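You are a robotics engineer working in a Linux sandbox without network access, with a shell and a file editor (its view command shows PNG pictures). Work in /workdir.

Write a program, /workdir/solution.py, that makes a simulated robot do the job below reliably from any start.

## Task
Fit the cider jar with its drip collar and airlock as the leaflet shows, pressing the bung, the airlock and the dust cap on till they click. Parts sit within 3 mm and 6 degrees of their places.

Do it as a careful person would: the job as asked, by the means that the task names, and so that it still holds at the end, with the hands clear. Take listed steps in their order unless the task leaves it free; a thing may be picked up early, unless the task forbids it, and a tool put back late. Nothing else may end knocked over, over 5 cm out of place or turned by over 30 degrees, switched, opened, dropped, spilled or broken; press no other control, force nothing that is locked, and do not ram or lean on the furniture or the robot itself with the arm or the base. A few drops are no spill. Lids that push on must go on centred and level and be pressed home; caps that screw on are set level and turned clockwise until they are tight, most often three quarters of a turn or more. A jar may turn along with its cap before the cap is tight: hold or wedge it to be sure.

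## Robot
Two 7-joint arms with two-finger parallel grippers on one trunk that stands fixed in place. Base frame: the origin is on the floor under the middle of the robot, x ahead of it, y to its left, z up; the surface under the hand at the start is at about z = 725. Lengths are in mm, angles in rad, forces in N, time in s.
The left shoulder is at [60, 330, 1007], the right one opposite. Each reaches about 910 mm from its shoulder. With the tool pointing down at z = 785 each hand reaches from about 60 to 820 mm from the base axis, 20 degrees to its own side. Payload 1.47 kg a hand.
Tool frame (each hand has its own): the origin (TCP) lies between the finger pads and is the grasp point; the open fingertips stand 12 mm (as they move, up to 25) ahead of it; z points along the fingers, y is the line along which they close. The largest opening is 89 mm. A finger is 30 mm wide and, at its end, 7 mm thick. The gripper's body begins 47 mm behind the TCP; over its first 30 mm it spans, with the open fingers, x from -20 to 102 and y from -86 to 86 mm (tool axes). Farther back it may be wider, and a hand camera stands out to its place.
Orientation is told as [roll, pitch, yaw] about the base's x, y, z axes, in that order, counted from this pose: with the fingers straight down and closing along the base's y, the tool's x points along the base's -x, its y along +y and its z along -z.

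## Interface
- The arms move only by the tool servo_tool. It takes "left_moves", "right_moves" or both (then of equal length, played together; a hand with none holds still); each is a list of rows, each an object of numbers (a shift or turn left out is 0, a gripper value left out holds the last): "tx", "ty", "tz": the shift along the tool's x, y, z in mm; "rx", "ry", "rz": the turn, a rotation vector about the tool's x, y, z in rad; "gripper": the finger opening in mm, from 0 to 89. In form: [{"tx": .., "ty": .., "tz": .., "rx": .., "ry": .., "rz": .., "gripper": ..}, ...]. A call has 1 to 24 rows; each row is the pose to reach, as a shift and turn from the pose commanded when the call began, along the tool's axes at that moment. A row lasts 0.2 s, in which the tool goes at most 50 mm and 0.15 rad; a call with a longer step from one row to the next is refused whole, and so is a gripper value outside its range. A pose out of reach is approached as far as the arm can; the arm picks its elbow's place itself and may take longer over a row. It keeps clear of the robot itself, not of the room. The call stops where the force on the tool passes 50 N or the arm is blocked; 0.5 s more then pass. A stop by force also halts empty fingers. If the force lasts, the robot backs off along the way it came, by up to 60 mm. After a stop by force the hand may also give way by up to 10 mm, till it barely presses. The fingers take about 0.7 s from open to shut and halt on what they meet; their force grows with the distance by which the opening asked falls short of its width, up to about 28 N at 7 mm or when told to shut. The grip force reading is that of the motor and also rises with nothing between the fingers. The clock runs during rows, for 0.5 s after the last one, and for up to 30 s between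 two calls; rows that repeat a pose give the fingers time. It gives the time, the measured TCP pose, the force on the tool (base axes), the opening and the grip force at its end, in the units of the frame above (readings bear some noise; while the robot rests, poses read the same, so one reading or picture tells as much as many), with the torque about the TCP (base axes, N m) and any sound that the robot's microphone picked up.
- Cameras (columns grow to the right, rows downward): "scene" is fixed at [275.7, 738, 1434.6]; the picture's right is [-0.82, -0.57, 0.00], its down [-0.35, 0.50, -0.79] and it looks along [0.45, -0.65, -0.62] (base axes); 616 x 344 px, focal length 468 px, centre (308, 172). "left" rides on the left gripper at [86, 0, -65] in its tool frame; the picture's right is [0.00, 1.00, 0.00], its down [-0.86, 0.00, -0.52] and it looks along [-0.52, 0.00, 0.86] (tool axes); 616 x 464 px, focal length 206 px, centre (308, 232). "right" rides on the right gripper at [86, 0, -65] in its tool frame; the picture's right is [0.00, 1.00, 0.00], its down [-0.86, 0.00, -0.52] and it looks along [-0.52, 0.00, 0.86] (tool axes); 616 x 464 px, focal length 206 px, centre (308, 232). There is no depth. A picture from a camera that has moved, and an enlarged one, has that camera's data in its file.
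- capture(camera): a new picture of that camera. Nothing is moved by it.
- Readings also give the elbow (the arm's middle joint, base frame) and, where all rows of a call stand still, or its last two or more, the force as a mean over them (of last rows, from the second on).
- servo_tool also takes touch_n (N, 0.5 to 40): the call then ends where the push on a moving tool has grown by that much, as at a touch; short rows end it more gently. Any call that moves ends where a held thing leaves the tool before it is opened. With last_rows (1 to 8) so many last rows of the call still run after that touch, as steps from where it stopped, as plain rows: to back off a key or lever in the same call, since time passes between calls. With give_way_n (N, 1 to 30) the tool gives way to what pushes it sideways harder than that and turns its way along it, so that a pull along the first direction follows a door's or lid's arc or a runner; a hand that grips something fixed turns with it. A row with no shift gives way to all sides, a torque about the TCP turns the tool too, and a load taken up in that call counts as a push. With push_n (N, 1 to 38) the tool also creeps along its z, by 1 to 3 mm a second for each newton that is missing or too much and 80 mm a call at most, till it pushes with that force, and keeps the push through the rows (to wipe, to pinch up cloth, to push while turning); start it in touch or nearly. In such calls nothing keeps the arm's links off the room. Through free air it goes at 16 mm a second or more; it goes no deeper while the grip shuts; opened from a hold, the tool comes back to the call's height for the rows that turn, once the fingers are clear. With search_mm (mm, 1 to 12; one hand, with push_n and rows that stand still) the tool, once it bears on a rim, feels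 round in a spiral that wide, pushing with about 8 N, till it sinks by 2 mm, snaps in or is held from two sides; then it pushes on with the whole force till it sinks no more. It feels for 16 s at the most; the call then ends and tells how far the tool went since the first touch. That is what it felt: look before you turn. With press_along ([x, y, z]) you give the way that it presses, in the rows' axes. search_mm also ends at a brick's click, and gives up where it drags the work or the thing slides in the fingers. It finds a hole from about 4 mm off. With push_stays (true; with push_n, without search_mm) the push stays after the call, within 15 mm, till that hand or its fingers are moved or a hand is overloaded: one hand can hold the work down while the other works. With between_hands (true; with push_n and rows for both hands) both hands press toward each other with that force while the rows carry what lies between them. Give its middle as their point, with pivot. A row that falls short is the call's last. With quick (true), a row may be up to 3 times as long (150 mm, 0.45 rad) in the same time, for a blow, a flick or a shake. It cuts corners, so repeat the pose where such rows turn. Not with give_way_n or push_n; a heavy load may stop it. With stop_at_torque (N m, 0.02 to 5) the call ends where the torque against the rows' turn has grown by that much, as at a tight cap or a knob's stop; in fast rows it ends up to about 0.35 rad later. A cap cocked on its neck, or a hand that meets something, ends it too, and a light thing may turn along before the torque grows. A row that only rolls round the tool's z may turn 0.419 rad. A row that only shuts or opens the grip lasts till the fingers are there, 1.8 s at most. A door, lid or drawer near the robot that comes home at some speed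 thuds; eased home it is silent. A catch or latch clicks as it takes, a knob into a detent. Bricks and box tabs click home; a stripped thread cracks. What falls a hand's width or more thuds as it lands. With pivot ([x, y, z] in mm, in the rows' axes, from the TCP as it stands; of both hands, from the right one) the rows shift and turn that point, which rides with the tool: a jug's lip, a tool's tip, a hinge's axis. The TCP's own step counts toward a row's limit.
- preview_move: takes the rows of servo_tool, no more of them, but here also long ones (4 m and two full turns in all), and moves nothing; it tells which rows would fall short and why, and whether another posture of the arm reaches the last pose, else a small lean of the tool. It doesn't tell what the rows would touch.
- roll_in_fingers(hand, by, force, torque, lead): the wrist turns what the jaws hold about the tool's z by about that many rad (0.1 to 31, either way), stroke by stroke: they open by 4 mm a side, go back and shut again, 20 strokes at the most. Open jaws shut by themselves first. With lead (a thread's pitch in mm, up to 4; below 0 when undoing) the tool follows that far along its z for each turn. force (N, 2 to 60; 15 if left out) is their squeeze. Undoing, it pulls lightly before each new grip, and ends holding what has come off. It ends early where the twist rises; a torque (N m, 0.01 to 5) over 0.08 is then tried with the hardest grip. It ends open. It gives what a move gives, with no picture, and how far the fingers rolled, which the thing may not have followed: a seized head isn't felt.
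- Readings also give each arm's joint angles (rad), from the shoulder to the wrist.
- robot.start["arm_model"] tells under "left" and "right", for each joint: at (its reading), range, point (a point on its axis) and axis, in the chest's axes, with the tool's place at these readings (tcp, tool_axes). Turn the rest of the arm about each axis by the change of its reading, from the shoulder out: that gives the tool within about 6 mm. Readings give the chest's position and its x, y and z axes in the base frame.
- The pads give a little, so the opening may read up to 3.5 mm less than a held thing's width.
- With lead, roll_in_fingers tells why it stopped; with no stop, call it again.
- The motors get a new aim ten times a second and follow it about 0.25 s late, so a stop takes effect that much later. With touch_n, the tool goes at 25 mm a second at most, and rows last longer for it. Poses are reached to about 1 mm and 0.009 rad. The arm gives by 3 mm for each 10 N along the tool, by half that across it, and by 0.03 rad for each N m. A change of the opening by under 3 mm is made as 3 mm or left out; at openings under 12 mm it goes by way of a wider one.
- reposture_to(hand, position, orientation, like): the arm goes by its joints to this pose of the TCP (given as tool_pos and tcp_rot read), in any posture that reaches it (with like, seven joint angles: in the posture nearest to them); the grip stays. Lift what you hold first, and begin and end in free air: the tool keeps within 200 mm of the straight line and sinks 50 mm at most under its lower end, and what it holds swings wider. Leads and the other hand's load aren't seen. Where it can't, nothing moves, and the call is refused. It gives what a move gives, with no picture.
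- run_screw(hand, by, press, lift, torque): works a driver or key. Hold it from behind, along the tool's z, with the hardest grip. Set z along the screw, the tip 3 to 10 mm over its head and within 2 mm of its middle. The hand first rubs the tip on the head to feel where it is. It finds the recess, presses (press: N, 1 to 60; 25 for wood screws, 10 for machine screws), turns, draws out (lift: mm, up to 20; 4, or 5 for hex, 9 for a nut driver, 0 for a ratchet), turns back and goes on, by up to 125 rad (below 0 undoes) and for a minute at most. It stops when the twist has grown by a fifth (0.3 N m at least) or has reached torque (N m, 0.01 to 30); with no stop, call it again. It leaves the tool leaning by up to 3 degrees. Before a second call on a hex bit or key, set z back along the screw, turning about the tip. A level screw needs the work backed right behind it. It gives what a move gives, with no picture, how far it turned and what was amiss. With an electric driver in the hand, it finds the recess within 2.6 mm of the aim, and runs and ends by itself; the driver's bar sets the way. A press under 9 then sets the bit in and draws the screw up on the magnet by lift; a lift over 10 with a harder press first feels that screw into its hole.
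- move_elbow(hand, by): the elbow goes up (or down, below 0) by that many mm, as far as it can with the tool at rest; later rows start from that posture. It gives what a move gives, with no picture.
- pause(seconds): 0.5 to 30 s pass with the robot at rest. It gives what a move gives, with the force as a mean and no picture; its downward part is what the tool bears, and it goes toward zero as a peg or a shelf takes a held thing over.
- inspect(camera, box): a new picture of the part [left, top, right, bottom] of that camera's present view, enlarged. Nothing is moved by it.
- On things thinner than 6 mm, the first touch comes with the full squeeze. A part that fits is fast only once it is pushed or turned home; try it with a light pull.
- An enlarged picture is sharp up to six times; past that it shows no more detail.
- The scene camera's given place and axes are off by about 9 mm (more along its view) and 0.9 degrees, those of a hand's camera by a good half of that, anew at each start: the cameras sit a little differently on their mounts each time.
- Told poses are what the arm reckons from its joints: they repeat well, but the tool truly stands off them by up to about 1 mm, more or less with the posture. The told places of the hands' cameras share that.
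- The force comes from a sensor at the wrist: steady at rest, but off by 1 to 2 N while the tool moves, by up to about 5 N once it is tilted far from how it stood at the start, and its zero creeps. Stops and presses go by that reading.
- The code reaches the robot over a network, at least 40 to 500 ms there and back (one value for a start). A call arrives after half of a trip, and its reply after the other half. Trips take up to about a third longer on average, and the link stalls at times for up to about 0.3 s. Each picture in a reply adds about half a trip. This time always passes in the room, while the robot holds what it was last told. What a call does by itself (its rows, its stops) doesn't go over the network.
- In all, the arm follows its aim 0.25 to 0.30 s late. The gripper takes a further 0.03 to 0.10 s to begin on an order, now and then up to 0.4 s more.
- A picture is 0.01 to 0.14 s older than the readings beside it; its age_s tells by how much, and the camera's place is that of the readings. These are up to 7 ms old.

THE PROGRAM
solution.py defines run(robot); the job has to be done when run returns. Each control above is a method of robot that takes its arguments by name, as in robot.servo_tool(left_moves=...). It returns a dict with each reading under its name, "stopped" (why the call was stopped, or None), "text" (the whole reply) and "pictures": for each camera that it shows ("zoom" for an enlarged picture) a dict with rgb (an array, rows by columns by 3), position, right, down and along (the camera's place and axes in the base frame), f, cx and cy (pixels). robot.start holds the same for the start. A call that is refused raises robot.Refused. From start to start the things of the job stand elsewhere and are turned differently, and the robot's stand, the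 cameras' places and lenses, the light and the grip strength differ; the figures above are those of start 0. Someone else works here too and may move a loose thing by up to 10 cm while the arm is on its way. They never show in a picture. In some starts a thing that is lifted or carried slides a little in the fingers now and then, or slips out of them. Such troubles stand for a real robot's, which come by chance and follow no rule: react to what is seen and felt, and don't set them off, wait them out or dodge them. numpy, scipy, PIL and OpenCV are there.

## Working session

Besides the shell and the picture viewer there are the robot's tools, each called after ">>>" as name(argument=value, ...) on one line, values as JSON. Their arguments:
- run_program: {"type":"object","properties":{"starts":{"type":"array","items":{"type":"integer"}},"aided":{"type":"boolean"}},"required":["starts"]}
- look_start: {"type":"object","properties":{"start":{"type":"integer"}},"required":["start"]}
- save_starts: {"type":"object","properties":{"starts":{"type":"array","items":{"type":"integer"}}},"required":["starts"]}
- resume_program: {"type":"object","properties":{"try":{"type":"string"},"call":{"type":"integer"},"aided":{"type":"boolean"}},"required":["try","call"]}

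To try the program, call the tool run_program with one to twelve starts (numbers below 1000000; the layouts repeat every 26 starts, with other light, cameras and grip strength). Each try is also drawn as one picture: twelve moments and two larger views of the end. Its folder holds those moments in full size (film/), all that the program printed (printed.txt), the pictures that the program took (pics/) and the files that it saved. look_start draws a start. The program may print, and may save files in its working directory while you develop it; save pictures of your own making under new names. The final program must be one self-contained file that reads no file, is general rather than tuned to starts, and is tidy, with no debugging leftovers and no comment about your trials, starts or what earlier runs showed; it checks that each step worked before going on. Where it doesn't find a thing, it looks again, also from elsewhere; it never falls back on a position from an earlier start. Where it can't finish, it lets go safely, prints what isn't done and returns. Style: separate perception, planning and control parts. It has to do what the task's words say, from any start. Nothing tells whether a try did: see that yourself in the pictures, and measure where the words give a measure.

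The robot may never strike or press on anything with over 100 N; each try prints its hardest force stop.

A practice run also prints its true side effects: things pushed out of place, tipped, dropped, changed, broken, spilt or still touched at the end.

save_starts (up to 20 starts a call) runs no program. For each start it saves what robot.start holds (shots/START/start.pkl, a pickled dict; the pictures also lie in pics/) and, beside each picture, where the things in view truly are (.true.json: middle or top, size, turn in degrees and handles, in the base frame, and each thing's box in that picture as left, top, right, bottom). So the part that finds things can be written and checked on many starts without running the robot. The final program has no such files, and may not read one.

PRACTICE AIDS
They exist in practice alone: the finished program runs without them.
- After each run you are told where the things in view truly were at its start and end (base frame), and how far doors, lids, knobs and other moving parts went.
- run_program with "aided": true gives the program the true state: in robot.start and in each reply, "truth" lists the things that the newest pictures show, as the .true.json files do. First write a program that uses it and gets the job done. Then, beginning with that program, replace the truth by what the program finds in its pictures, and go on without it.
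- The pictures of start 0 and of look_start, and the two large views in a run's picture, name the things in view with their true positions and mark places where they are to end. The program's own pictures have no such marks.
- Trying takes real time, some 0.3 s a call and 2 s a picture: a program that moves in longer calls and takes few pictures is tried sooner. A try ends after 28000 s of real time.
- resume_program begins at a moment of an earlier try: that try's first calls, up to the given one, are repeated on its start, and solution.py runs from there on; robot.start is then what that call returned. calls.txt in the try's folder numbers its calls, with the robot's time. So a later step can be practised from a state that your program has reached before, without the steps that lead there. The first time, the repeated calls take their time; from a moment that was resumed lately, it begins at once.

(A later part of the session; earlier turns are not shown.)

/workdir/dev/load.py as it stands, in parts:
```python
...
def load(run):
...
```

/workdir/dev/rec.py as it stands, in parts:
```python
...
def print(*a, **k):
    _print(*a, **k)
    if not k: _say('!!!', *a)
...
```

```bash
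cd /workdir && cat dev/ed.py dev/lib.py dev/replay.py dev/rec.py dev/t17.py dev/t24.py dev/t28.py dev/s_pop.py dev/m.py; ls runs | tail -30; python3 dev/tab2.py
```

```text
def edit(p,*pairs):
    p='/workdir/dev/src/'+p;s=open(p).read()
    for a,b in pairs:
        assert s.count(a)==1,(p,a,s.count(a))
        s=s.replace(a,b)
    open(p,'w').write(s)
def swap(p,start,end,new):
    p='/workdir/dev/src/'+p;s=open(p).read();a=s.index(start);b=s.index(end,a+1) if end else len(s)
    open(p,'w').write(s[:a]+new+s[b:])
import json,glob,pickle,sys,os
for f in sorted(glob.glob('/workdir/dev/src/*.py')): exec(compile(open(f).read(),f,'exec'))
sys.path.insert(0,'/workdir/dev');from mont import mont
np.set_printoptions(precision=2,suppress=True,linewidth=170)
def things(s):
    T={}
    for f in glob.glob(f'/workdir/shots/{s}/pics/*.true.json'):
        for t in json.load(open(f))['things']: T[t['name']]=t
    return T
def bodies(T):
    B={}
    for sh in (JAR,)+PARTS:
        if sh.name not in T: continue
        t=T[sh.name];c=np.array(t['centre'],float)
        if sh is AIRLOCK: a=-heading(np.radians(t['yaw']));c[2]=743.5;B[sh]=Body(sh,c-42.5*a,a)
        else: B[sh]=upright(sh,(c[0],c[1],725))
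    return B
def start(s): return pickle.load(open(f'/workdir/shots/{s}/start.pkl','rb'))
STARTS=sorted(int(x) for x in os.listdir('/workdir/shots'))
SURV=sorted(glob.glob('/workdir/runs/02[567]_start*'),key=lambda d:int(d.split('start')[1]))
def survey(d):
    V=pickle.load(open(d+'/views.pkl','rb'));L=pickle.load(open(d+'/calls.pkl','rb'))
    fs=[f for f in sorted(glob.glob(d+'/pics/*.png')) if not f.split('/')[-1].startswith('000')]
    n=[sum(v['side']==s for v in V) for s in('left','right')];cal=fs[:2]+fs[2+n[0]:4+n[0]];fs=[f for f in fs if f not in cal];assert len(fs)==len(V)
    for v,f in zip(V,fs):
        w=View.__new__(View);w.__dict__.update(v['v']);w.rgb=cv2.imread(f)[:,:,::-1].copy();v['v']=w
    s=int(d.split('start')[1]);T={t['name']:t for t in L[0][2]['truth']}
    return s,V,T,cal,L
def overlay(v,bs,others=()):
    im=v.rgb[:,:,::-1].copy();e=visible_edges(v,bs,others)
    if len(e.points):
        px,n,o,f=match_edges(v,e,2.5)
        for u,oo,ff in zip(px,o,f): cv2.circle(im,tuple(np.round(u).astype(int)),1,(0,255,0) if abs(oo)<1 and ff>.6 else (0,255,255) if ff>.6 else (0,0,255),-1)
    return im
import re
class Run:
    def __init__(s,d):
        s.d=d;s.L=pickle.load(open(d+'/calls.pkl','rb'));s.V={i:(side,v) for i,side,v in pickle.load(open(d+'/views.pkl','rb'))};s.tr=open(d+'/trace.txt').read().split('\n');s.tint={}
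        fs=sorted(glob.glob(d+'/pics/*.png'),key=lambda f:int(f.split('/')[-1].split('_')[0]))[3:];ids=[i for i,l in enumerate(s.L) if l[0] in('capture','inspect')];s.F=dict(zip(ids,fs));assert len(ids)==len(fs),(d,len(ids),len(fs))
        for i,(side,v) in s.V.items():
            if side not in s.tint: s.tint[side]=table_tint(s.view(i))
    def view(s,i):
        side,v=s.V[i];w=View.__new__(View);w.__dict__.update(v);f=[s.F[i]]
        w.rgb=cv2.imread(f[0])[:,:,::-1].copy();w.side=side;return w
    def truth(s,i): return {t['name']:t for t in s.L[i][2].get('truth',[])}
    def fits(s,name):
        for l in s.tr:
            m=re.match(r' *(\d+) +'+name+r' (.*?) \[(.*?)\] \[(.*?)\] sup (\S+) n (\d+) ev (\S+)(.*)',l)
            if m:
                sh=[x for x in (JAR,)+PARTS if x.name==m.group(2)][0];c=np.array(m.group(3).split(),float);a=unit(np.array(m.group(4).split(),float))
                e=re.search(r'ERR \[(.*?)\]',m.group(8))
                yield int(m.group(1)),Body(sh,c-a*sh.height/2,a),float(m.group(5)),int(m.group(6)),np.array(e.group(1).split(),float) if e else None
def runs(pat): return [Run(d) for d in sorted(glob.glob('/workdir/runs/'+pat))]
exec(open('/workdir/dev/lib.py').read())
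class Stop(BaseException): pass
class Mock:
    class Refused(Exception): pass
    def __init__(s,d,until,skip=()):
        s.R=Run(d);s.i=0;s.until=until;s.start=s.fill(0);s.skip=set(skip)
    def fill(s,i):
        r=dict(s.R.L[i][2]);P={}
        for k,p in r['pictures'].items():
            f=s.R.F.get(i) or glob.glob(f'{s.R.d}/pics/000_{k}.png')[0] if (i in s.R.F or i==0) else None
            P[k]={**p,'rgb':cv2.imread(f)[:,:,::-1].copy() if f else None}
        r['pictures']=P;return r
    def __getattr__(s,name):
        def call(**kw):
            if s.i+1 in s.skip: s.skip.remove(s.i+1);raise s.Refused('skip')
            if s.i>=s.until or s.R.L[s.i+1][0]!=name: s.last=(name,kw);raise Stop()
            s.i+=1;return s.fill(s.i)
        return call
def replay(d,until,skip=()):
    m=Mock('/workdir/runs/'+d,until,skip);job=Job(m)
    try: job.run()
    except Stop as e:
        tb=e.__traceback__;fr={}
        while tb: fr[tb.tb_frame.f_code.co_name]=dict(tb.tb_frame.f_locals);tb=tb.tb_next
        print('stopped after',m.i,m.last[0],list(fr))
        return m,job,fr


# ---------------------------------------------------------------- dev recorder
import pickle as _pickle, time as _time, sys as _sys
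np.set_printoptions(precision=2, suppress=True, linewidth=190)
_LOG = []; _VIEWS = []; _OUT = open('trace.txt', 'w'); _T0 = _time.time()
def _say(*a): print('%3d' % (len(_LOG) - 1), *a, file=_OUT, flush=True)
_print = print
def print(*a, **k):
    _print(*a, **k)
    if not k: _say('!!!', *a)
class _Rec:
    def __init__(self, robot):
        self._r = robot; self.Refused = robot.Refused; self.start = robot.start
        _LOG.append(('start', {}, robot.start))
    def __getattr__(self, name):
        f = getattr(self._r, name)
        def call(**kw):
            r = f(**kw); _LOG.append((name, kw, {**r, 'pictures': {k: {**p, 'rgb': None} for k, p in r.get('pictures', {}).items()}}))
            if r.get('heard') or r.get('stopped'): _say('    <<', r.get('heard') or '', (r.get('stopped') or '')[:60])
            return r
        return call
def _truth(shape):
    for _, _, r in _LOG[::-1][:1]:
        for t in r.get('truth', []):
            if t['name'] == shape.name: return np.array(t['centre'], float)
def _overlay(v, bs, others=()):
    im = v.rgb[:, :, ::-1].copy(); e = visible_edges(v, bs, others)
    if len(e.points):
        px, n, o, f = match_edges(v, e, 2.5)
        for u, oo, ff in zip(px, o, f): cv2.circle(im, tuple(np.round(u).astype(int)), 1, (0, 255, 0) if abs(oo) < 1 and ff > .6 else (0, 255, 255) if ff > .6 else (0, 0, 255), -1)
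    return im
_DEPTH = [0]
def _wrapfit(name):
    f = globals()[name]
    def g(view, *a, **k):
        _DEPTH[0] += 1; t = _time.time()
        try: b, fit = f(view, *a, **k)
        finally: _DEPTH[0] -= 1
        if not _DEPTH[0]:
            bs = b if isinstance(b, list) else [b]; x = ''
            if name == 'fit_in_hand':
                x = 'shift %s turn %.1f' % (b.centre - a[0].centre, math.degrees(angle_between(b.axis, a[0].axis))); bs = [b.moved(view.tool)]
            tr = _truth(bs[0].shape)
            _say('   ', name, bs[0].shape.name, bs[0].centre, bs[0].axis, 'sup %.2f n %d ev %.0f' % (fit.support, fit.count, fit.evidence), x, '' if tr is None else 'ERR %s' % (bs[0].centre - tr), '%.1fs' % (_time.time() - t))
            cv2.imwrite('o%03d_%s.jpg' % (len(_LOG) - 1, name), _overlay(view, bs))
        return b, fit
    globals()[name] = g
for _n in 'recognise_part recognise_jar recognise_on_jar refit_resting fit_in_hand fit_upright fit_freely'.split(): _wrapfit(_n)
def _wrapm(cls, name, post=None):
    f = getattr(cls, name)
    def g(self, *a, **k):
        if not post: _say(name, *[x.shape.name if isinstance(x, Body) else x.name if isinstance(x, Shape) else x.side if isinstance(x, Hand) else '' for x in a], 't=%.0f real %.0f' % (next(r['time_s'] for _, _, r in _LOG[::-1] if 'time_s' in r), _time.time() - _T0))
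        r = f(self, *a, **k)
        if post: post(self, a, r)
        return r
    setattr(cls, name, g)
for _n in 'fetch pick deliver insert lower press reseat set_down back_off finish'.split(): _wrapm(Job, _n)
for _n in 'look_round find_on_jar find_on_table'.split(): _wrapm(Bench, _n)
_wrapm(Hand, 'nudge', lambda s, a, r: _say('      nudge', np.array(a[0], float), 'at', s.pose[:3, 3], 'F', r))
_wrapm(Hand, 'grip', lambda s, a, r: _say('      grip', s.side, '%.1f -> %.1f' % (a[0], s.opening), s.reading('grip_force')))
_wrapm(Hand, 'calibrate', lambda s, a, r: _say('calibrate', r, s.mount[:3, 3]))
_seen = Hand._seen
def _seen2(self, picture):
    v = _seen(self, picture); _VIEWS.append((len(_LOG) - 1, self.side, {a: b for a, b in v.__dict__.items() if a != 'rgb'})); return v
Hand._seen = _seen2
_run = run
def run(robot):
    try: _run(_Rec(robot))
    finally:
        _LOG[0] = ('start', {}, {**_LOG[0][2], 'pictures': {k: {**p, 'rgb': None} for k, p in _LOG[0][2]['pictures'].items()}})
        _pickle.dump(_LOG, open('calls.pkl', 'wb')); _pickle.dump(_VIEWS, open('views.pkl', 'wb'))
import sys,pickle,numpy as np
L=pickle.load(open(sys.argv[1]+'/calls.pkl','rb'));a,b=map(int,sys.argv[2:4]);side=sys.argv[4]
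for i in range(a,b+1):
    n,k,r=L[i];T={t['name']:t for t in r.get('truth',[])}
    print(i,n[:5],r.get(side+'_tool_pos'),r.get(side+'_mean force'),r.get(side+'_wrist_torque'),r.get(side+'_gripper_width'),r.get('heard'),[T[x]['centre'] for x in('bung','airlock','dust cap') if x in T])
import pickle,glob,sys,numpy as np
np.set_printoptions(precision=2,suppress=True,linewidth=190)
tot=0;neg=[]
for d in sorted(sum((glob.glob('runs/'+p) for p in sys.argv[1:]),[])):
    try: L=pickle.load(open(d+'/calls.pkl','rb'))
    except Exception: continue
    prev=L[0][2]
    for i,(n,k,r) in enumerate(L):
        if n=='reposture_to' and 'like' in k:
            s=k['hand'];q=np.array(r[s+'_joint angles']);l=np.array(k['like']);e=q-l;tot+=1
            if abs(l[1])<0.3: e[0]=e[0]+e[2];e[2]=0
            bad=np.abs(e).max()>0.15
            if bad: print(d,i,s,'from',np.array(prev[s+'_joint angles']),'like',l,'got',q,np.array(k['position']),np.array(k['orientation']))
            if l[5]<-0.8: neg.append((round(l[5],2),round(l[6],2),round(l[4],2),s[0],int(bad)))
        if 'time_s' in r: prev=r
print(tot,sorted(set(neg)))
exec(open('/workdir/dev/lib.py').read())
def ax(r,s): return Rotation.from_euler('xyz',r[s+'_tcp_rot']).as_matrix()@FINGERS_DOWN
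for d in sorted(sum((glob.glob('runs/'+p) for p in sys.argv[1:]),[])):
    L=pickle.load(open(d+'/calls.pkl','rb'));tr=open(d+'/trace.txt').read().split('\n');name=None
    for j,l in enumerate(tr):
        m=re.match(r' *(\d+) +fit_in_hand (\w+).*?\] \[(.*?)\]',l)
        if m: name=m.group(2);seen=np.array(m.group(3).split(),float);iseen=int(m.group(1))
        m=re.match(r' *(\d+) lower (\w+)',l)
        if not m or name!='airlock': continue
        i0,s=int(m.group(1)),m.group(2);i=i0+1
        while L[i][0]=='servo_tool' and 'snap' not in (L[i][2].get('heard') or ''): i+=1
        if L[i][0]!='servo_tool': print(d,'no snap');continue
        A0=ax(L[i0+1][2],s);t0=np.array(L[i0+1][2][s+'_wrist_torque']);f0=np.array(L[i0+1][2][s+'_mean force'])
        out=[]
        for k in (i-1,i):
            r=L[k][2];A=ax(r,s);w=turn_vector(A@A0.T);p=np.array(r[s+'_tool_pos']);T={t['name']:t for t in r['truth']}
            c=np.array(T['bung']['centre']);F=np.array(r[s+'_mean force'])-f0;tq=np.array(r[s+'_wrist_torque'])-t0+np.cross((p-c)/1000,F)
            out.append('rot %s tq@bung %s F %s'%((w@A0*1000).round(),(tq@A0),(F@A0).round(1)))
        print(d[5:],s[0],'pitch %.2f'%math.acos(-A0[2,2]),*out,L[i+1][2].get('heard'),[t['centre'][2] for t in L[i+2][2]['truth'] if t['name']=='bung'])


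# scenario: knock the bung loose after the airlock and after the cap
_fit = Job.fit; _deliver = Job.deliver; _press = Job.press; _done = set()
def _knock(self, hand, shape):
    bench = self.bench; a = seated(AIRLOCK, bench.jar)
    hand, stance = bench.reach_for(a, [CUP_HOLD], WIDE, HOVER); hand.move(raised(stance.tool, -4), 5.0); hand.tare()
    y = hand.pose[:3, 1]; hand.nudge(12 * y)
    for k in range(16):
        hand.nudge(0.8 * y)
        if hand.heard('pop'): break
    hand.nudge(-12 * y); hand.withdraw(); print('knocked', bench.clicks)
    return bench.find_on_jar(shape, hand)
def _d(self, hand):
    shape = hand.held.shape; r = _deliver(self, hand)
    if shape is AIRLOCK and r and shape not in _done: _done.add(shape); r = _knock(self, hand, shape)
    return r
def _p(self, body):
    r = _press(self, body)
    if body.shape is CAP and r and CAP not in _done: _done.add(CAP); r = _knock(self, None, CAP)
    return r
Job.deliver = _d; Job.press = _p
import sys,cv2,numpy as np
ims=[cv2.resize(cv2.imread(f),(616,464)) for f in sys.argv[1:]]
n=2 if len(ims)<=4 else 3
while len(ims)%n: ims.append(ims[0]*0)
cv2.imwrite('/workdir/dev/a.png',np.vstack([np.hstack(ims[i:i+n]) for i in range(0,len(ims),n)]))
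029_start11
029_start2
029_start3
029_start4
029_start5
029_start6
029_start7
029_start8
029_start9
030_start8
031_start8
032_start5
033_start22
034_start22
035_start8
036_start10
036_start7
037_start64
037_start65
037_start66
037_start67
037_start68
037_start69
037_start70
037_start71
037_start72
037_start73
037_start74
037_start75
038_start66
 0 676,  97(658) | 602, 302(542) | 474, 170(443) | 808, -71(791)  -52 | 673, -53(672) | 521, -38(545) | -               
 1 644, 212(595) | 713, 380(654) | 620, 380(562) | 845, 178(799)    3 | 543,  84(542) | 645,-163(608) | -               
 2 694, 135(663) | 828, 378(769) | 720, 359(660) | 500, 198(459)  114 | 656, 280(598) | 824, 186(777) | -               
 3 614, 154(581) | 778, 346(718) | 672, 321(612) | 782, 265(724)    4 | 840, 198(791) | 562,-135(538) | 790,  10(797)
 4 574, 118(556) | 656, 299(596) | 716,  48(714) | 833,  52(821)  -47 | 547, -35(569) | 494,-207(451) | -               
 5 657, 174(617) | 729, 496(689) | 707, 357(647) | 798, -51(788)  -64 | 507,  54(525) | 599,  26(618) | 690,  10(706)
 6 502, 208(458) | 695, 376(636) | 644, 242(590) | 587,-245(533)   88 | 614, -56(618) | 781, -90(759) | 740,-190(694)
 7 569, -33(589) | 559, 252(505) | 845, 188(797) | 651, 157(615)  -73 | 617,-190(574) | 835, -21(834) | -               
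 8 599, 141(571) | 764, 547(736) | 754, 338(694) | 663, -41(668) -175 | 669, 349(609) | 771,-133(737) | -               
 9 545,  86(542) | 635, 367(576) | 731,  44(729) | 547, -71(551)   19 | 640,-100(623) | 619,-253(564) | 740, -90(721)
10 628, 194(584) | 620, 481(580) | 678, 357(618) | 813, 190(765) -110 | 599,  20(621) | 499, -14(540) | -               
11 485, 127(470) | 652, 340(592) | 656,  85(644) | 831, -36(825) -138 | 632, -87(621) | 623,-202(577) | -               
12 534, 156(504) | 611, 311(551) | 649, 535(623) | 793, 159(752) -109 | 770, 258(713) | 622,-148(590) | 740,  10(751)
13 529, 353(469) | 705, 282(646) | 620, 167(583) | 679, 130(650)  -90 | 761,  30(762) | 524,-317(464) | 690, -90(674)
14 476, 131(461) | 481, 299(422) | 504, 443(458) | 553,-151(524) -110 | 676,  48(677) | 515, -43(537) | -               
15 729, 155(691) | 572, 176(534) | 832, -73(813) | 585,-115(567)   83 | 544, 106(533) | 606,-242(553) | -               
16 720, 137(687) | 613, 407(558) | 860, -50(847) | 649,-139(619) -140 | 640, -14(660) | 604,-244(550) | -               
17 528,  -9(567) | 712, 320(652) | 633, 268(576) | 713,  57(707)  -68 | 838,  41(829) | 630,-219(580) | -               
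18 608,  20(629) | 538, 212(492) | 609, 280(551) | 495,-191(456) -179 | 793,  -8(800) | 623,-367(564) | -               
19 601, 282(543) | 675,  50(675) | 508,  96(505) | 514,-196(473)  143 | 715,-386(657) | 619,-140(590) | -               
20 723, 385(665) | 477, 387(420) | 599, 176(560) | 449,-104(449)  -26 | 589,-118(569) | 592,-237(540) | 690, -90(674)
21 514, -17(551) | 682, 333(622) | 543, 245(490) | 470,-344(410)   32 | 737, -56(730) | 581,-170(545) | -               
22 522,  83(523) | 634, 339(574) | 603, 248(549) | 588,-172(551)    4 | 744,  15(753) | 607, -55(612) | 690, -90(674)
23 579, 165(544) | 694, 542(668) | 495, 362(436) | 615,   8(641)   35 | 588,-137(562) | 790, -92(767) | 690, -40(693)
24 540, 208(495) | 679, 424(626) | 704, 148(669) | 627,  19(646)  -51 | 642,-173(602) | 811,  -4(818) | 740, -90(721)
25 472,  65(489) | 593, 356(533) | 625, 142(595) | 656,  68(651) -118 | 795, 105(768) | 452,-231(404) | -               
```

```bash
cd /workdir && OMP_NUM_THREADS=1 python3 dev/t28.py '037*'; grep -n -B12 -A6 '!!!' runs/037_start64/trace.txt | cut -c1-220 | head -80
```

```text
037_start64 l pitch 1.82 rot [  4.  12. -10.] tq@bung [ 0.02 -0.    0.02] F [15.7  0.2  3.4] rot [ 2. 10. -8.] tq@bung [-0.01 -0.02  0.15] F [15.8  1.   3.3] None [892.0]
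037_start65 l pitch 1.31 rot [ 0. 23.  4.] tq@bung [ 0.05 -0.06  0.01] F [14.7  0.5 -2.6] rot [ 1. 13.  8.] tq@bung [ 0.1  -0.2   0.18] F [16.1  0.9 -4.3] None [892.0]
037_start66 r pitch 1.57 rot [ 1. 25. -8.] tq@bung [ 0.03 -0.02  0.04] F [15.5  0.1  0. ] rot [-3. 18. -4.] tq@bung [ 0.03 -0.4   0.23] F [16.4 -0.1  0.7] pop [889.0]
037_start68 r pitch 1.56 rot [ 1. 39. -2.] tq@bung [-0.02 -0.08 -0.03] F [16.1 -0.3  0.7] rot [-0. 31. -3.] tq@bung [-0.04 -0.61 -0.1 ] F [16.9 -0.4  2.1] None [891.0]
037_start69 l pitch 1.31 rot [ 1. 22. -0.] tq@bung [ 0.02 -0.    0.01] F [14.3  0.  -4.2] rot [ 0. 17.  0.] tq@bung [ 0.03 -0.44  0.02] F [15.6 -0.1 -3. ] None [892.0]
037_start70 r pitch 1.58 rot [-1. 20.  5.] tq@bung [-0.04 -0.05 -0.  ] F [14.5 -0.   1.1] rot [-2. 11.  2.] tq@bung [-0.04 -0.22 -0.05] F [15.7  0.1 -0. ] None [892.0]
037_start71 r pitch 1.57 rot [-0. 38.  2.] tq@bung [-0.01 -0.13 -0.01] F [16.  -0.3  1. ] rot [ 1. 30.  1.] tq@bung [-0.03 -0.56 -0.07] F [16.9 -0.2  0.2] pop [888.0]
037_start72 l pitch 1.57 rot [-3. 29.  1.] tq@bung [-0.02 -0.02  0.  ] F [16.3  0.4  0.8] rot [ 1. 22.  2.] tq@bung [-0.01 -0.01 -0.01] F [17.  -0.5  1.8] None [892.0]
037_start73 r pitch 1.31 rot [-0. 24. -1.] tq@bung [-0.02  0.01 -0.02] F [14.3  0.4 -3.9] rot [-1. 21.  0.] tq@bung [-0.07 -0.34 -0.02] F [15.2 -0.4 -3.9] None [892.0]
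037_start74 l pitch 1.30 rot [-1. 19.  3.] tq@bung [-0.   -0.04  0.02] F [14.   0.1 -5.3] rot [ 0. 17.  1.] tq@bung [-0.03 -0.23 -0.11] F [14.8 -0.3 -4.9] None [892.0]
037_start75 l pitch 1.32 rot [ 0. 23.  1.] tq@bung [-0.03 -0.09 -0.05] F [15.   0.3 -3.8] rot [ 0. 21.  1.] tq@bung [-0.07 -0.37 -0.16] F [16.  -0.9 -2.9] None [892.0]
71-115     recognise_part airlock [793.7  158.92 745.77] [0.33 0.95 0.  ] sup 0.77 n 254 ev 82  ERR [ 0.7  -0.08  2.77] 2.1s
72-115 fetch airlock t=166 real 279
73-116       grip left 51.0 -> 51.7 0.0
74-118 pick left  t=173 real 286
75-119     refit_resting airlock [794.01 159.95 743.68] [ 0.33  0.95 -0.  ] sup 0.77 n 283 ev 92  ERR [1.01 0.95 0.68] 0.2s
76-121     refit_resting airlock [793.81 159.86 743.62] [ 0.33  0.95 -0.  ] sup 0.82 n 264 ev 97  ERR [0.81 0.86 0.62] 0.2s
77-123       grip left 28.0 -> 37.1 23.2
78-125     fit_in_hand airlock [769.55 167.96 808.31] [ 0.31  0.95 -0.01] sup 0.81 n 220 ev 79 shift [-0.48  0.61  0.32] turn 0.7 ERR [0.55 0.96 0.31] 0.2s
79-125 deliver left t=183 real 303
80-133     fit_in_hand airlock [534.32 157.92 973.49] [0. 0. 1.] sup 0.81 n 217 ev 79 shift [-0.12 -0.09 -0.03] turn 0.1 ERR [0.32 0.92 0.49] 0.2s
81-133 insert left  t=195 real 330
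82-134     fit_upright bung [534.15 157.01 892.19] [0. 0. 1.] sup 0.96 n 27 ev 14  ERR [0.15 1.01 0.19] 0.1s
83:134 !!! airlock: the jar is not where it was
84-134 back_off t=195 real 332
85-135 look_round t=198 real 335
86-163     recognise_jar cider jar [534.57 156.21 807.5 ] [0. 0. 1.] sup 0.57 n 434 ev 52  ERR [0.57 0.21 0.5 ] 2.0s
87-163 deliver left t=235 real 426
88-167     fit_in_hand airlock [524.07 134.   974.23] [ 0.01 -0.    1.  ] sup 0.83 n 220 ev 83 shift [-0.52 -0.23  0.08] turn 0.4 ERR [1.07 1.   0.23] 0.2s
89-167 insert left  t=243 real 441
--
170-269       nudge [-0.07 -0.23 -1.5 ] at [518.4  143.15 987.07] F [0.35 0.57 7.75]
171-270       nudge [ 0.01  0.06 -0.6 ] at [518.79 143.55 987.07] F [-0.7  -0.95  8.7 ]
172-271       nudge [-0.22 -0.27 -0.6 ] at [518.6  143.35 986.87] F [-0.22 -0.07  9.17]
173-272       nudge [-0.11 -0.08 -0.6 ] at [518.4  143.15 986.37] F [-0.25  0.07  9.14]
174-273       nudge [-0.12 -0.05 -0.6 ] at [518.3  143.05 986.27] F [-0.08  0.14  9.42]
175-274     << snap 
176-274       nudge [-0.08 -0.03 -0.6 ] at [518.6  142.85 985.87] F [ 0.38  0.24 10.24]
177-275       nudge [ 0.98  0.65 11.  ] at [518.49 142.94 988.07] F [ 0.04 -0.12 -0.05]
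178-277       grip right 70.0 -> 70.0 0.1
179-277 find_on_jar dust cap right t=400 real 705
180-278     recognise_on_jar dust cap [534.45 154.92 958.49] [-0.01 -0.    1.  ] sup 0.85 n 174 ev 70  ERR [ 0.45 -1.08 -1.51] 0.3s
181-278 finish t=400 real 706
182:281 !!! All parts are fitted.
```

```bash
cd /workdir && cat > dev/t29.py <<'EOF'
exec(open('/workdir/dev/lib.py').read())
for d in sorted(sum((glob.glob('runs/'+p) for p in sys.argv[1:]),[])):
    try: L=pickle.load(open(d+'/calls.pkl','rb'));tr=open(d+'/trace.txt').read().split('\n')
    except Exception: continue
    out=[];last=None;on=False
    for i,(n,k,r) in enumerate(L):
        T={t['name']:np.array(t['centre'],float) for t in r.get('truth',[])}
        if 'float' in T and 'airlock' in T and T['float'][2]>900 and np.linalg.norm((T['float']-T['airlock'])[:2])<8:
            e=tuple((T['float']-T['airlock']).round(1))
            if e!=last: out.append('%d:%s'%(i,' '.join('%g'%x for x in e)))
            last=e
    print(d[5:],*out[-7:],sep=' | ')
    for l in tr:
        if 'recognise_on_jar float' in l: print('      ',l[:150])
EOF
OMP_NUM_THREADS=1 python3 dev/t29.py '037*' '029*'; ls runs/037_start71; cat runs/037_start71/printed.txt | tail -30
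```

```text
029_start0 | 188:0 0 74 | 190:0 1 70 | 191:0 0 70 | 192:0 -1 67 | 194:1 -1 38 | 195:1 -1 11
       197     recognise_on_jar float [676.25  95.4  930.52] [ 0.01 -0.    1.  ] sup 0.89 n 62 ev 27  ERR [-0.75 -0.6  -0.48] 0.2s
029_start1 | 250:0 -1 10 | 266:1 -1 10 | 269:0 -1 10 | 270:1 -1 10 | 272:0 -1 10 | 273:1 -1 10 | 274:0 -1 10
       219     recognise_on_jar float [644.56 212.69 931.92] [ 0.02 -0.    1.  ] sup 0.89 n 94 ev 41  ERR [ 0.56  1.69 -0.08] 0.5s
029_start10 | 177:1 0 66 | 179:1 -1 38 | 180:0 1 10 | 226:0 0 10 | 228:0 1 10 | 229:0 0 10 | 232:0 1 10
       182     recognise_on_jar float [630.57 193.96 931.23] [-0. -0.  1.] sup 0.91 n 98 ev 45  ERR [ 2.57 -1.04 -0.77] 0.5s
029_start11
029_start2 | 182:0 0 65 | 184:0 0 37 | 185:0 -1 10 | 236:0 0 10 | 237:0 -1 10 | 240:0 0 10 | 241:0 -1 10
       187     recognise_on_jar float [693.25 134.43 930.75] [ 0.01 -0.    1.  ] sup 0.91 n 89 ev 41  ERR [-0.75  0.43 -0.25] 0.2s
029_start3 | 209:-1 -1 125 | 210:-1 -1 85 | 213:0 -1 74 | 215:0 0 68 | 217:-1 -1 66 | 219:0 -1 39 | 220:-1 0 10
       222     recognise_on_jar float [612.98 153.47 932.71] [ 0. -0.  1.] sup 0.88 n 132 ev 57  ERR [-0.02 -0.53  0.71] 0.2s
029_start4
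029_start5 | 369:0 0 38 | 370:0 0 10 | 411:1 0 10 | 414:0 0 10 | 415:1 0 11 | 416:0 0 10 | 417:0 0 11
       372     recognise_on_jar float [664.59 188.57 932.11] [ 0.01 -0.    1.  ] sup 0.90 n 100 ev 45  ERR [-0.41 -1.43  0.11] 0.2s
029_start6 | 179:0 0 74
       231     recognise_on_jar float [514.56 199.27 955.99] [ 0.14 -0.    0.99] sup 0.67 n 146 ev 32  ERR [-26.44 201.27 210.99] 3.1s
       266     recognise_on_jar float [514.44 200.2  957.12] [ 0.15 -0.02  0.99] sup 0.67 n 144 ev 32  ERR [-26.56 202.2  212.12] 5.0s
       301     recognise_on_jar float [514.78 199.23 957.11] [ 0.14 -0.01  0.99] sup 0.66 n 145 ev 30  ERR [-26.22 201.23 212.11] 4.4s
       336     recognise_on_jar float [514.16 200.85 964.18] [ 0.3  -0.18  0.94] sup 0.72 n 138 ev 37  ERR [-26.84 202.85 219.18] 4.3s
       371     recognise_on_jar float [514.45 202.66 956.97] [ 0.15 -0.24  0.96] sup 0.69 n 141 ev 33  ERR [-26.55 204.66 211.97] 2.0s
       406     recognise_on_jar float [512.95 204.89 986.79] [ 0.16 -0.2   0.97] sup 0.68 n 141 ev 32  ERR [-28.05 206.89 241.79] 2.0s
       441     recognise_on_jar float [512.99 204.76 986.77] [ 0.16 -0.2   0.97] sup 0.68 n 142 ev 33  ERR [-28.01 206.76 241.77] 3.5s
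       476     recognise_on_jar float [514.59 199.73 956.24] [ 0.14 -0.01  0.99] sup 0.67 n 144 ev 32  ERR [-26.41 201.73 211.24] 3.4s
       511     recognise_on_jar float [513.03 205.11 986.91] [ 0.16 -0.21  0.96] sup 0.68 n 141 ev 32  ERR [-27.97 207.11 241.91] 3.6s
       546     recognise_on_jar float [518.42 198.36 962.68] [ 0.11 -0.05  0.99] sup 0.71 n 143 ev 37  ERR [-22.58 200.36 217.68] 3.2s
       581     recognise_on_jar float [514.45 202.37 956.93] [ 0.15 -0.24  0.96] sup 0.69 n 141 ev 33  ERR [-26.55 204.37 211.93] 2.4s
       617     recognise_on_jar float [514.66 199.82 956.37] [ 0.14 -0.    0.99] sup 0.67 n 145 ev 32  ERR [-26.34 201.82 211.37] 2.4s
       657     recognise_on_jar float [514.49 201.5  957.08] [ 0.15 -0.24  0.96] sup 0.68 n 141 ev 33  ERR [-26.51 203.5  212.08] 2.8s
       693     recognise_on_jar float [514.3  202.83 956.48] [ 0.15 -0.24  0.96] sup 0.68 n 141 ev 33  ERR [-26.7  204.83 211.48] 2.2s
029_start7 | 170:0 0 75 | 172:0 0 68 | 174:0 0 66 | 176:0 0 40 | 177:0 -1 10 | 226:0 -2 10 | 227:0 -1 10
       179     recognise_on_jar float [568.59 -34.68 932.21] [0.01 0.01 1.  ] sup 0.86 n 107 ev 44  ERR [-0.41 -0.68 -0.79] 0.2s
029_start8
       225     recognise_on_jar float [612.72 133.59 961.17] [0.26 0.01 0.97] sup 0.65 n 139 ev 28  ERR [-33.28 223.59 216.17] 2.6s
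       261     recognise_on_jar float [612.47 133.47 959.92] [0.24 0.02 0.97] sup 0.63 n 140 ev 25  ERR [-33.53 223.47 214.92] 2.0s
       297     recognise_on_jar float [611.99 133.15 964.11] [ 0.27 -0.02  0.96] sup 0.67 n 136 ev 30  ERR [-34.01 223.15 219.11] 2.6s
       333     recognise_on_jar float [612.14 133.57 965.17] [ 0.28 -0.01  0.96] sup 0.71 n 138 ev 36  ERR [-33.86 223.57 220.17] 2.7s
       369     recognise_on_jar float [612.02 133.62 963.9 ] [ 0.27 -0.01  0.96] sup 0.72 n 136 ev 36  ERR [-33.98 223.62 218.9 ] 2.3s
       405     recognise_on_jar float [612.12 133.43 961.04] [0.27 0.01 0.96] sup 0.66 n 140 ev 29  ERR [-33.88 223.43 216.04] 2.7s
       441     recognise_on_jar float [611.24 134.28 964.37] [ 0.3  -0.14  0.94] sup 0.68 n 140 ev 32  ERR [-34.76 224.28 219.37] 3.5s
       478     recognise_on_jar float [612.25 133.83 960.28] [0.26 0.01 0.97] sup 0.65 n 140 ev 28  ERR [-33.75 223.83 215.28] 3.6s
       514     recognise_on_jar float [612.82 133.57 961.01] [0.26 0.01 0.97] sup 0.66 n 140 ev 29  ERR [-33.18 223.57 216.01] 3.3s
       550     recognise_on_jar float [611.45 134.23 964.55] [ 0.28 -0.16  0.95] sup 0.67 n 140 ev 31  ERR [-34.55 224.23 219.55] 3.0s
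       587     recognise_on_jar float [612.5  133.58 962.4 ] [0.26 0.01 0.96] sup 0.66 n 142 ev 30  ERR [-33.5  223.58 217.4 ] 2.8s
       623     recognise_on_jar float [612.39 133.24 964.24] [ 0.26 -0.02  0.96] sup 0.65 n 134 ev 27  ERR [-33.61 223.24 219.24] 2.7s
       659     recognise_on_jar float [611.6  133.21 963.97] [ 0.27 -0.01  0.96] sup 0.71 n 137 ev 36  ERR [-34.4  223.21 218.97] 2.1s
       695     recognise_on_jar float [611.64 133.61 963.88] [ 0.27 -0.01  0.96] sup 0.71 n 137 ev 35  ERR [-34.36 223.61 218.88] 3.0s
029_start9 | 266:-1 0 73 | 267:-1 -1 73 | 268:0 0 69 | 270:-1 0 66 | 271:-1 0 65 | 272:0 0 38 | 273:2 0 10
       275     recognise_on_jar float [547.    84.5  930.99] [0.02 0.02 1.  ] sup 0.83 n 60 ev 23  ERR [ 0.   -1.5  -1.01] 0.2s
037_start64 | 216:-1 1 72 | 218:-1 0 68 | 220:0 0 65 | 222:0 0 37 | 223:-1 0 10
       225     recognise_on_jar float [533.8  157.14 932.06] [-0.01 -0.04  1.  ] sup 0.97 n 136 ev 70  ERR [0.8  1.14 0.06] 0.2s
037_start65 | 178:1 0 10 | 223:1 -1 10 | 224:1 0 10 | 227:1 -1 10 | 230:1 0 10 | 231:1 -1 10 | 233:1 0 10
       180     recognise_on_jar float [530.25 352.09 932.1 ] [-0.  0.  1.] sup 0.92 n 135 ev 64  ERR [ 0.25 -0.91  0.1 ] 0.3s
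037_start66 | 300:1 0 10 | 303:0 0 10 | 305:1 -1 11 | 308:0 0 10 | 309:1 0 10 | 328:0 0 10 | 330:1 0 10
       187     recognise_on_jar float [475.1  131.28 928.42] [-0.01 -0.    1.  ] sup 0.81 n 85 ev 31  ERR [-0.9   0.28 -0.58] 0.2s
037_start67
037_start68 | 186:0 0 75 | 188:0 0 69 | 190:0 0 66 | 192:0 0 38 | 193:0 0 11
       195     recognise_on_jar float [720.44 137.56 931.32] [-0.01 -0.01  1.  ] sup 0.78 n 89 ev 29  ERR [0.44 0.56 0.32] 0.2s
037_start69 | 195:0 0 66 | 196:0 0 37 | 197:0 0 10 | 279:0 1 10 | 282:0 0 10 | 283:0 1 10 | 288:0 0 10
       199     recognise_on_jar float [528.38  -9.75 931.78] [-0.01 -0.    1.  ] sup 0.95 n 137 ev 69  ERR [ 0.38 -0.75 -0.22] 0.3s
037_start70 | 218:0 0 64 | 220:1 0 36 | 221:1 0 10 | 267:0 0 10 | 269:1 0 10 | 271:0 0 10 | 272:1 0 10
       223     recognise_on_jar float [608.22  19.27 931.28] [-0. -0.  1.] sup 0.95 n 130 ev 65  ERR [-0.78 -0.73 -0.72] 0.4s
037_start71 | 227:-1 1 37 | 228:-2 2 10 | 275:-2 1 10 | 276:-1 2 10 | 277:-2 1 10 | 278:-1 2 10 | 289:-2 2 10
       230     recognise_on_jar float [599.94 284.17 931.17] [-0.04  0.01  1.  ] sup 0.93 n 130 ev 62  ERR [ 0.94  0.17 -0.83] 0.2s
037_start72 | 222:0 1 73 | 224:0 0 69 | 226:0 0 66 | 227:0 0 65 | 228:1 0 38 | 229:1 1 10
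       231     recognise_on_jar float [724.42 386.76 931.39] [ 0.01 -0.    1.  ] sup 0.94 n 79 ev 39  ERR [ 0.42  0.76 -0.61] 0.2s
037_start73 | 205:0 1 10 | 247:0 0 10 | 248:0 1 10 | 250:0 0 10 | 252:0 1 10 | 254:0 0 10 | 256:0 1 10
       207     recognise_on_jar float [514.61 -17.99 931.44] [0. 0. 1.] sup 0.90 n 130 ev 58  ERR [ 0.61 -1.99 -0.56] 0.3s
037_start74 | 207:0 0 64 | 209:1 0 36 | 210:1 -1 10 | 253:1 0 10 | 254:1 -1 10 | 259:1 0 10 | 261:1 -1 10
       212     recognise_on_jar float [521.27  82.3  932.03] [0. 0. 1.] sup 0.87 n 142 ev 59  ERR [-1.73  0.3   0.03] 0.3s
037_start75 | 413:1 0 65 | 415:1 0 37 | 416:1 1 10 | 452:0 1 10 | 453:1 1 10 | 454:0 1 10 | 455:1 1 10
       418     recognise_on_jar float [580.5  165.21 931.12] [0.01 0.02 1.  ] sup 0.89 n 79 ev 35  ERR [ 0.5  -0.79 -0.88] 0.3s
calls.pkl
calls.txt
film
film.png
o048_recognise_jar.jpg
o051_recognise_part.jpg
o054_refit_resting.jpg
o056_refit_resting.jpg
o060_fit_in_hand.jpg
o063_fit_in_hand.jpg
o064_fit_upright.jpg
o066_fit_in_hand.jpg
o066_fit_upright.jpg
o068_fit_in_hand.jpg
o068_fit_upright.jpg
o079_recognise_on_jar.jpg
o082_recognise_part.jpg
o086_refit_resting.jpg
o088_refit_resting.jpg
o092_fit_in_hand.jpg
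o095_fit_in_hand.jpg
o096_fit_upright.jpg
o098_fit_in_hand.jpg
o098_fit_upright.jpg
o100_fit_in_hand.jpg
o100_fit_upright.jpg
o119_recognise_on_jar.jpg
o123_recognise_part.jpg
o127_refit_resting.jpg
o129_refit_resting.jpg
o133_fit_in_hand.jpg
o137_fit_in_hand.jpg
o138_fit_upright.jpg
o140_fit_in_hand.jpg
o140_fit_upright.jpg
o142_fit_in_hand.jpg
o142_fit_upright.jpg
o170_recognise_on_jar.jpg
o174_fit_freely.jpg
o202_recognise_on_jar.jpg
o206_recognise_part.jpg
o210_refit_resting.jpg
o212_refit_resting.jpg
o216_fit_in_hand.jpg
o219_fit_in_hand.jpg
o220_fit_upright.jpg
o222_fit_in_hand.jpg
o222_fit_upright.jpg
o224_fit_in_hand.jpg
o224_fit_upright.jpg
o230_recognise_on_jar.jpg
o233_recognise_part.jpg
o240_refit_resting.jpg
o242_refit_resting.jpg
o246_fit_in_hand.jpg
o250_fit_in_hand.jpg
o251_fit_upright.jpg
o253_fit_in_hand.jpg
o255_fit_in_hand.jpg
o261_recognise_on_jar.jpg
o268_fit_freely.jpg
o292_recognise_on_jar.jpg
pics
printed.txt
solution.py
trace.txt
views.pkl
All parts are fitted.
```

```bash
cd /workdir && grep -n -B6 -A3 '!!!' runs/037_start73/trace.txt | cut -c1-260 | head -30; python3 dev/m.py runs/037_start64/o134_fit_upright.jpg runs/037_start64/o168_fit_upright.jpg runs/037_start71/o230_recognise_on_jar.jpg runs/037_start71/o224_fit_upright.jpg; sed -n 89,100p runs/037_start64/trace.txt | cut -c1-200
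```

```text
72-119 pick right  t=172 real 275
73-120     refit_resting airlock [ 470.09 -344.72  743.15] [-0.85 -0.53 -0.  ] sup 0.78 n 265 ev 88  ERR [ 0.09 -0.72  0.15] 0.3s
74-122     refit_resting airlock [ 469.64 -345.11  743.41] [-0.85 -0.53 -0.  ] sup 0.78 n 240 ev 79  ERR [-0.36 -1.11  0.41] 0.1s
75-124       grip right 28.0 -> 36.7 27.3
76-126     fit_in_hand airlock [ 470.15 -345.14  813.98] [-0.85 -0.53 -0.01] sup 0.73 n 238 ev 67 shift [ 0.05 -0.11 -0.39] turn 0.4 ERR [-0.85 -1.14 -0.02] 0.1s
77-126 deliver right t=182 real 292
78:126 !!! airlock: a move was refused: it found no way there; nothing moved
79-126 back_off t=182 real 294
80-127 look_round t=184 real 297
81-132       grip left 70.0 -> 69.7 0.0
--
166-255       nudge [-0.1   0.06 -0.6 ] at [496.95  -7.68 987.24] F [-0.5   0.63 10.75]
167-256       nudge [ 0.84 -0.8  10.32] at [496.96  -7.49 990.02] F [ 0.3  -0.04  0.24]
168-258       grip left 70.0 -> 70.0 0.1
169-258 find_on_jar dust cap left t=363 real 632
170-259     recognise_on_jar dust cap [515.15 -16.26 959.86] [-0.01 -0.01  1.  ] sup 0.83 n 174 ev 66  ERR [ 1.15  0.74 -0.14] 0.3s
171-259 finish t=363 real 633
172:262 !!! All parts are fitted.
167 insert left  t=243 real 441
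168     fit_upright bung [534.6  156.74 892.53] [0. 0. 1.] sup 0.91 n 109 ev 50  ERR [0.6  0.74 0.53] 0.2s
170     fit_in_hand airlock [534.93 156.99 963.18] [-0.   -0.01  1.  ] sup 0.82 n 220 ev 82 shift [-0.18 -0.03  0.29] turn 0.3 ERR [0.93 1.99 0.18] 0.2s
170     fit_upright bung [534.32 156.65 892.91] [0. 0. 1.] sup 0.93 n 54 ev 26  ERR [0.32 0.65 0.91] 0.1s
172     fit_in_hand airlock [535.12 156.76 958.07] [-0. -0.  1.] sup 0.83 n 220 ev 84 shift [ 0.07 -0.01 -0.05] turn 0.1 ERR [1.12 1.76 0.07] 0.1s
172     fit_upright bung [534.42 156.49 893.09] [0. 0. 1.] sup 0.88 n 63 ev 27  ERR [0.42 0.49 1.09] 0.1s
173 lower left  t=250 real 454
174       nudge [0. 0. 0.] at [526.27 138.08 984.3 ] F [ 1.38 -1.82  0.26]
175     <<  stopped in row 5 (left hand): the force on the tool changed 
176       nudge [-0.21  0.09 -1.5 ] at [525.97 138.78 979.3 ] F [1.34 0.64 2.43]
177       nudge [ 0.09  0.23 -1.5 ] at [526.67 139.58 978.31] F [1.46 0.55 2.95]
178       nudge [ 0.11  0.21 -1.5 ] at [526.56 139.78 975.31] F [2.95 0.99 1.78]
```

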